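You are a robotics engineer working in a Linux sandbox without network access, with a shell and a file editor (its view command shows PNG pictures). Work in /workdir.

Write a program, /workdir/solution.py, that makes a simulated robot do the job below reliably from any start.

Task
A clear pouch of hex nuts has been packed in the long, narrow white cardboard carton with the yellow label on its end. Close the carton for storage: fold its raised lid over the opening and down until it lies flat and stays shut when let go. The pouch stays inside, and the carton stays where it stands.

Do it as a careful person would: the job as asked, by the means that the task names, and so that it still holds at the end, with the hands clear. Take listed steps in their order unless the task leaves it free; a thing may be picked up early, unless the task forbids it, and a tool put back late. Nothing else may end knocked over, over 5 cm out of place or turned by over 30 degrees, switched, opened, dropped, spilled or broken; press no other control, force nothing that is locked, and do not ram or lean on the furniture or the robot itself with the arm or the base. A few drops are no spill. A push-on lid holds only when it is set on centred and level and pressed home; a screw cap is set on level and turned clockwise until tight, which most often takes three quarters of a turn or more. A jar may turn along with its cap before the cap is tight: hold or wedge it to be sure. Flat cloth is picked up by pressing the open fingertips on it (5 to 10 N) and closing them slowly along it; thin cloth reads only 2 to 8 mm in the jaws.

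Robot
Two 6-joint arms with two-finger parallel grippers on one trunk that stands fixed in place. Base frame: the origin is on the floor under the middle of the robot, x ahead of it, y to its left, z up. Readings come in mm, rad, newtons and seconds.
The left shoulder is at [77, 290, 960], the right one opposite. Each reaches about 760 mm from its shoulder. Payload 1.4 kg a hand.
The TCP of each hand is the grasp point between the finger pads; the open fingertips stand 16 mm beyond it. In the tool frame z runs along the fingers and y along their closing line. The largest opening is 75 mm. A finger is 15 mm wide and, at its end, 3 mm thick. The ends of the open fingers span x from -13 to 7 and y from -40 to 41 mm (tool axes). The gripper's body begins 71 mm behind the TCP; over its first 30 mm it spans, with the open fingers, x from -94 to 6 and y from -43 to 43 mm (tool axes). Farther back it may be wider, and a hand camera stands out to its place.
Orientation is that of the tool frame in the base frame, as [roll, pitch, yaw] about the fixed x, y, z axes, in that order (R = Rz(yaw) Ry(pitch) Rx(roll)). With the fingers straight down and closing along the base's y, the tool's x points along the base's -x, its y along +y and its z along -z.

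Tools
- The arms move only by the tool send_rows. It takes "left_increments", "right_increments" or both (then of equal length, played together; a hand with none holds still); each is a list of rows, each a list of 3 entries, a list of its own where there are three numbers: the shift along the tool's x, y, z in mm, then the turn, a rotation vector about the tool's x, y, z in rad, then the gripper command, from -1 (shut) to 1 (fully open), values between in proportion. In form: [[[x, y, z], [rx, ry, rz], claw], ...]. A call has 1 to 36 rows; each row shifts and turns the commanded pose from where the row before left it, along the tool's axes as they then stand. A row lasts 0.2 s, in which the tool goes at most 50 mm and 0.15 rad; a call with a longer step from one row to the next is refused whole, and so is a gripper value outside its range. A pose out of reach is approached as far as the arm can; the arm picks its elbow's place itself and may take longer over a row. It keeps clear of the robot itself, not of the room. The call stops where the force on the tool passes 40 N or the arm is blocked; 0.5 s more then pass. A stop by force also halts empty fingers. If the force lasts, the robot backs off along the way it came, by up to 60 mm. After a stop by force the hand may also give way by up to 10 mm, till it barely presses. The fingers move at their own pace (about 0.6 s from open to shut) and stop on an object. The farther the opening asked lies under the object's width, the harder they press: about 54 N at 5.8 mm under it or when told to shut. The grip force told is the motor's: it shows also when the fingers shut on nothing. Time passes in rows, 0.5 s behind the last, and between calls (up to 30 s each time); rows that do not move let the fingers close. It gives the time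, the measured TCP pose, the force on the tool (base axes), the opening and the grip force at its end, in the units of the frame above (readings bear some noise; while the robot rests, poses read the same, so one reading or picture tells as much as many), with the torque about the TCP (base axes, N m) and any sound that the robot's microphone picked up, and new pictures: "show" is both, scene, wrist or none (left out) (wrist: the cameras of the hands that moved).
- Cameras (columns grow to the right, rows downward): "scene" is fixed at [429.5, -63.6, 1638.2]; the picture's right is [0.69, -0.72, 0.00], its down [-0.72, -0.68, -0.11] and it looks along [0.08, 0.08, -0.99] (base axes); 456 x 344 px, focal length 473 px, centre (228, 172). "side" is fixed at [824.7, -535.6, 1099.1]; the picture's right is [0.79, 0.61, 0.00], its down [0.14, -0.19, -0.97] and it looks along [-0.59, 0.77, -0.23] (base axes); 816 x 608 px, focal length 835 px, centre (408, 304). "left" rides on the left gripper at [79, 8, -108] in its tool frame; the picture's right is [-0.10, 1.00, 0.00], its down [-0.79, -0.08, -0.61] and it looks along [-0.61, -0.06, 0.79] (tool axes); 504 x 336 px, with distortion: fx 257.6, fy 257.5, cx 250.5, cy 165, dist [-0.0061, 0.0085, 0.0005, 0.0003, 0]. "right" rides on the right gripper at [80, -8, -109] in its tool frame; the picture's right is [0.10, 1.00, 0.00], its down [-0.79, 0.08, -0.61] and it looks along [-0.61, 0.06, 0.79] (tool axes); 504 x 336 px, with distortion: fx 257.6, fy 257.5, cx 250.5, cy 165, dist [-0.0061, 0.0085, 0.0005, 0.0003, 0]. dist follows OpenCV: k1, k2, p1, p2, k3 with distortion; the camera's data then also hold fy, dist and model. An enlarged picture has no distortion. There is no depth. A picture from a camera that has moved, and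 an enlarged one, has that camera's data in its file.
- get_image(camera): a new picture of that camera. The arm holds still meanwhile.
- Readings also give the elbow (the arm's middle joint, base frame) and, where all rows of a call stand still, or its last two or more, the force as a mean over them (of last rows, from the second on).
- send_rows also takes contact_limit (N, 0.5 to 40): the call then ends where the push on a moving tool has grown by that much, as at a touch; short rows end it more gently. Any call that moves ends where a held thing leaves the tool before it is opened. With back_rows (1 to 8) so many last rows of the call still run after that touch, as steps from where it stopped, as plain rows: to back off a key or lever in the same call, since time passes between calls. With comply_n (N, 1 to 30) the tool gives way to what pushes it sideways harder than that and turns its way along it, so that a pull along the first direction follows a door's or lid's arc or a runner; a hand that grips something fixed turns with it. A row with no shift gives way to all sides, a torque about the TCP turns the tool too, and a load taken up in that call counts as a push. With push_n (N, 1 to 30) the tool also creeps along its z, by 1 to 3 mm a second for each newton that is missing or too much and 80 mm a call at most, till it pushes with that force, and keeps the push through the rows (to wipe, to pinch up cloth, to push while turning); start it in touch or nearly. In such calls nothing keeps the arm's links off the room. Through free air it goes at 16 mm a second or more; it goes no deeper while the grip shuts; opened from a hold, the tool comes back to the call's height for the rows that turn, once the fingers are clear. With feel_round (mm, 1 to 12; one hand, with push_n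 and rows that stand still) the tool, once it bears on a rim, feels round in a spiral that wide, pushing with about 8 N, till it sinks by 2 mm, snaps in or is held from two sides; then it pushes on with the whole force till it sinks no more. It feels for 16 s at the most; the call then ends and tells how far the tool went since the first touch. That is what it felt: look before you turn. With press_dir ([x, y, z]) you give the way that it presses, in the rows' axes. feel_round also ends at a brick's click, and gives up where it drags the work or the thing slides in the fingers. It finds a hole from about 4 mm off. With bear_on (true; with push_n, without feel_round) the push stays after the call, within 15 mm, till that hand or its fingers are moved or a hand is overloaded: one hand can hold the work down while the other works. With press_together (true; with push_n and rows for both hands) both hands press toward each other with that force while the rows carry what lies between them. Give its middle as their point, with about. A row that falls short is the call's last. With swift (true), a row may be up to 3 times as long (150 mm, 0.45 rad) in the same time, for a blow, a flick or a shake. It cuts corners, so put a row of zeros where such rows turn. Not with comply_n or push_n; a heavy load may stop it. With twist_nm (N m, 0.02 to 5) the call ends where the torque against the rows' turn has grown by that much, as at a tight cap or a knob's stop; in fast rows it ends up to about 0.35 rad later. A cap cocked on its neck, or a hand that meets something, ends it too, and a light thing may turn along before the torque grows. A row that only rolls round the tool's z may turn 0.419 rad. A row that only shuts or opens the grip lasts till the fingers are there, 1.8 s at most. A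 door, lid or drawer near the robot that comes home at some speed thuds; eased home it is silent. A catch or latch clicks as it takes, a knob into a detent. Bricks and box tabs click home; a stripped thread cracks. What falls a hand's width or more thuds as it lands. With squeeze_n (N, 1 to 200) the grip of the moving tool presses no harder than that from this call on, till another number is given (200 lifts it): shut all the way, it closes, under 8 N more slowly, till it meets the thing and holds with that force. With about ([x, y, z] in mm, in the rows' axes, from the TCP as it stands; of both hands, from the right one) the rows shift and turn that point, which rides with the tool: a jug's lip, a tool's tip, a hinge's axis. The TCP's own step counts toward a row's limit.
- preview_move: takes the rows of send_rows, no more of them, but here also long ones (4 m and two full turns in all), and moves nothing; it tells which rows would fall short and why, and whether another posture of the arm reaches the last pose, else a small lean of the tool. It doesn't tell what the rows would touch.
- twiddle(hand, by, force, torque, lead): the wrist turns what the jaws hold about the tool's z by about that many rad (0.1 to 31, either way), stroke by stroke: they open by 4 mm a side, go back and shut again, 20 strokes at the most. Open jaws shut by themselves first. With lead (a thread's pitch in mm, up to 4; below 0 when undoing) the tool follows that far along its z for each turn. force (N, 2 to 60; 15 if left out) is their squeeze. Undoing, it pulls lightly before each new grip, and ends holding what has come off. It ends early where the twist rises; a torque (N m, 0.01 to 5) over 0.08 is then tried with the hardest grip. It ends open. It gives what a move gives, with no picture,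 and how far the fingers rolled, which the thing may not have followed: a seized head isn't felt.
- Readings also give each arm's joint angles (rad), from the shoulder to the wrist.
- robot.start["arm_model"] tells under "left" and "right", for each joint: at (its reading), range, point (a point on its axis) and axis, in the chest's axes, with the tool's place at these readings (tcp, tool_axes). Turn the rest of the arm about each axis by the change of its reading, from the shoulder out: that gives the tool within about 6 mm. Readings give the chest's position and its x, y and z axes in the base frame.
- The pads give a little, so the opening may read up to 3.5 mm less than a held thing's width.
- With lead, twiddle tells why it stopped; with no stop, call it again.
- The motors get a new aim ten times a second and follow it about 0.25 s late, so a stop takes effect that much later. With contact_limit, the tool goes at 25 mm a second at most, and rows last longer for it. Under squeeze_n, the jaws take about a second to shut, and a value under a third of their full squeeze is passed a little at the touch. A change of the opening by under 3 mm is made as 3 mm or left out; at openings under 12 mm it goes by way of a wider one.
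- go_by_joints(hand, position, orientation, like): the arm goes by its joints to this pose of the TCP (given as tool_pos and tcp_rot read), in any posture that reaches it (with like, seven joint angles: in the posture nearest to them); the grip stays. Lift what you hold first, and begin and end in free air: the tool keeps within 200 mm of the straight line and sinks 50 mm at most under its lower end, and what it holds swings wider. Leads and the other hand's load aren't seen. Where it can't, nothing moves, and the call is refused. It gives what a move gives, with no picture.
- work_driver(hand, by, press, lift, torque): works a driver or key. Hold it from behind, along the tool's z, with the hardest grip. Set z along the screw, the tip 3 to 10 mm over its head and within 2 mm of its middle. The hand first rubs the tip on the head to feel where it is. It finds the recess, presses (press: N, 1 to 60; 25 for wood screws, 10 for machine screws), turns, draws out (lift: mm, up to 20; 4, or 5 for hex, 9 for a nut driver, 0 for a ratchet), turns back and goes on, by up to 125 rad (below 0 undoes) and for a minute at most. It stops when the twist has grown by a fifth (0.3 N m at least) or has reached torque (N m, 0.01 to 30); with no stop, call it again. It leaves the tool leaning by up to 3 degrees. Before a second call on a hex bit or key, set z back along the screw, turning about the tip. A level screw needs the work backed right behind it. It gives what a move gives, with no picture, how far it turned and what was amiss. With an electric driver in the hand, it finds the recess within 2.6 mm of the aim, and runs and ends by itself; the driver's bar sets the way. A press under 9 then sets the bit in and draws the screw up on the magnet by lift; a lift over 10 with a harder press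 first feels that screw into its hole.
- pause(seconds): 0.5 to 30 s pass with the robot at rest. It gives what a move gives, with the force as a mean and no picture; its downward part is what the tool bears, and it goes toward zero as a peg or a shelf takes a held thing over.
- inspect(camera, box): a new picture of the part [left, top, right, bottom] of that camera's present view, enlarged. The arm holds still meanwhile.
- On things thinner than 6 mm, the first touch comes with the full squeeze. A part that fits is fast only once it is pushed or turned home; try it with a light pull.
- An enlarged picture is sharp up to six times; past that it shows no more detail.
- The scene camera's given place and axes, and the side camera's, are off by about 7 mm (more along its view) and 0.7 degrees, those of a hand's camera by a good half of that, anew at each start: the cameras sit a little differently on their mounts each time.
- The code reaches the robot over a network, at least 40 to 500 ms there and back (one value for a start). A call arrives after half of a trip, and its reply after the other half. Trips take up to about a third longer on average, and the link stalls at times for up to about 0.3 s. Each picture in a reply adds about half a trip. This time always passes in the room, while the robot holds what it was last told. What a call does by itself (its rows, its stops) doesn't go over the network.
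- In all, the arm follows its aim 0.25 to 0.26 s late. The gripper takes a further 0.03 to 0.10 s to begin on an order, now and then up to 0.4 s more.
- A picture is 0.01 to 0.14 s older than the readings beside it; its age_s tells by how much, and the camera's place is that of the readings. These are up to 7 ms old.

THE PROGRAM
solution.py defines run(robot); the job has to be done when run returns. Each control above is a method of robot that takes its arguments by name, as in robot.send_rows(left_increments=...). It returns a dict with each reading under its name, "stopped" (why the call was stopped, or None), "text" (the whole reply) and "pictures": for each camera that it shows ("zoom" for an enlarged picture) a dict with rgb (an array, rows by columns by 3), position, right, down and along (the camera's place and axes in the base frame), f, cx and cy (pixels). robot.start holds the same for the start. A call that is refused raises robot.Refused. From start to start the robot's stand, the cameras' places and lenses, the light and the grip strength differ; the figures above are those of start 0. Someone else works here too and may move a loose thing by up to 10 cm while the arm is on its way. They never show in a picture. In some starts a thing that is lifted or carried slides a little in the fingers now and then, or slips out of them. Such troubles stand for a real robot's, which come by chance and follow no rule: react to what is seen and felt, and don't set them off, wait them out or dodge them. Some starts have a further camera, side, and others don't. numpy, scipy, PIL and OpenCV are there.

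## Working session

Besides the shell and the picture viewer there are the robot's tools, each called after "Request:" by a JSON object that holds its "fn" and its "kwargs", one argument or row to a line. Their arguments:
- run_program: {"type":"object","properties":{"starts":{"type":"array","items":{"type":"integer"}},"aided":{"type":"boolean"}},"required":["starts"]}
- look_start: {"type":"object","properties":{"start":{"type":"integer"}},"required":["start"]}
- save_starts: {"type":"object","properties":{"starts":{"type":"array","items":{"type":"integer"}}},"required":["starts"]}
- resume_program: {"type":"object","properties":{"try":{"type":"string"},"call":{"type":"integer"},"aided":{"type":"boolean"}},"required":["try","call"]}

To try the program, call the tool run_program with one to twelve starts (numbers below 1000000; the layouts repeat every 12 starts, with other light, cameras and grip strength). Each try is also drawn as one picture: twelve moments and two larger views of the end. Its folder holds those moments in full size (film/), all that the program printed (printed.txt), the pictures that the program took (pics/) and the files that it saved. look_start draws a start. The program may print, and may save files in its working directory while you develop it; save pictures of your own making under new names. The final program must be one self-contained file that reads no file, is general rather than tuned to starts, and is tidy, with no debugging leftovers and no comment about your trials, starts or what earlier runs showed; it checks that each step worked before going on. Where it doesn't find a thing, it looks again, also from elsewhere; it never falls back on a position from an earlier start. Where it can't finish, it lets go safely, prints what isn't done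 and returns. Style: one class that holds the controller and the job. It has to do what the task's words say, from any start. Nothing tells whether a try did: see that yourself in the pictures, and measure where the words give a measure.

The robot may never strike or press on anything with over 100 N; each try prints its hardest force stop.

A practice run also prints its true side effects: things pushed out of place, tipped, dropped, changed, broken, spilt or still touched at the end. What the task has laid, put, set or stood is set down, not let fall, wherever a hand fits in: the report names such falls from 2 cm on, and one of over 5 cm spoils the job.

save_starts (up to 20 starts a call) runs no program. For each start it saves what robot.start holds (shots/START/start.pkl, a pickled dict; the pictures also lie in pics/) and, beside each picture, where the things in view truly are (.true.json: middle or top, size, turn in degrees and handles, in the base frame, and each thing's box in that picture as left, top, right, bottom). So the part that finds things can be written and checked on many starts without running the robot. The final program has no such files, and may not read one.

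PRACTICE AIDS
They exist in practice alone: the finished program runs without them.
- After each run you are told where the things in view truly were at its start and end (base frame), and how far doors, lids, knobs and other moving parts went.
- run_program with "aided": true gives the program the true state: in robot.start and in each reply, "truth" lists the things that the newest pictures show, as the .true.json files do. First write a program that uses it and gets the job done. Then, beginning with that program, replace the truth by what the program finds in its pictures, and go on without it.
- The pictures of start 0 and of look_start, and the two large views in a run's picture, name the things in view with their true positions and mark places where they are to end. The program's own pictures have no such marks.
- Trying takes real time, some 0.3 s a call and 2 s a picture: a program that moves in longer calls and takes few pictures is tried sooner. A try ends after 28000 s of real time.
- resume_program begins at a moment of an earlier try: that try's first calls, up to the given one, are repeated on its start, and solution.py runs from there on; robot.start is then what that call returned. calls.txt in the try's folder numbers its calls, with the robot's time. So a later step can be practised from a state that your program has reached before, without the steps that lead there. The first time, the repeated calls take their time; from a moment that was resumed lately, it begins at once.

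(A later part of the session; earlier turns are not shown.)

View /workdir/tmp/ends2.png

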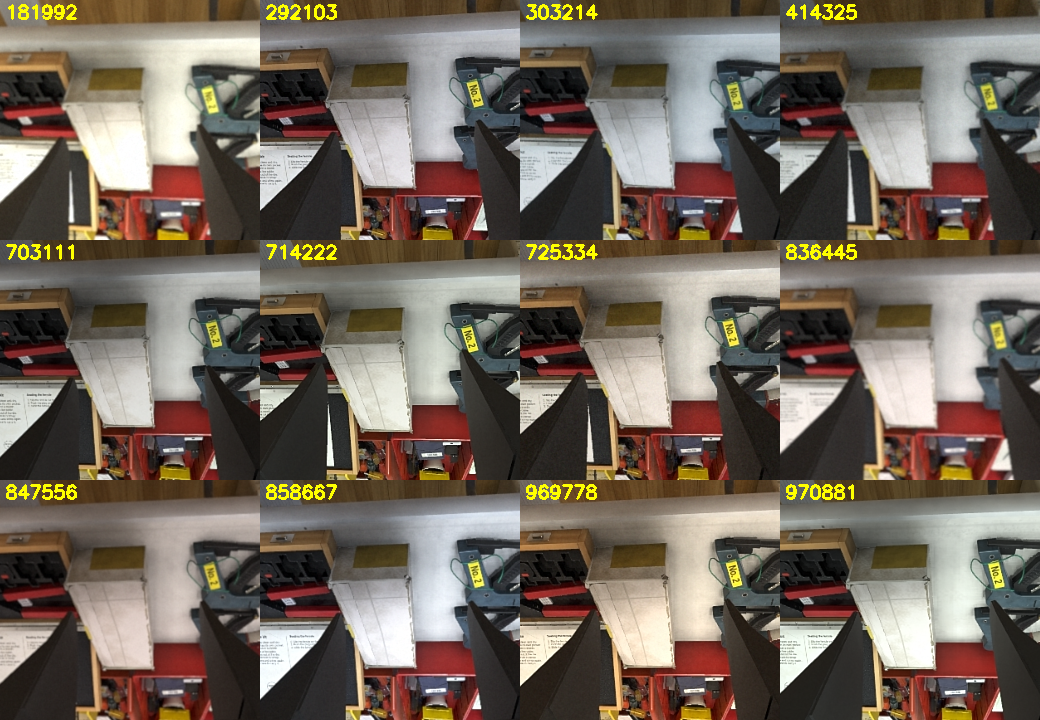

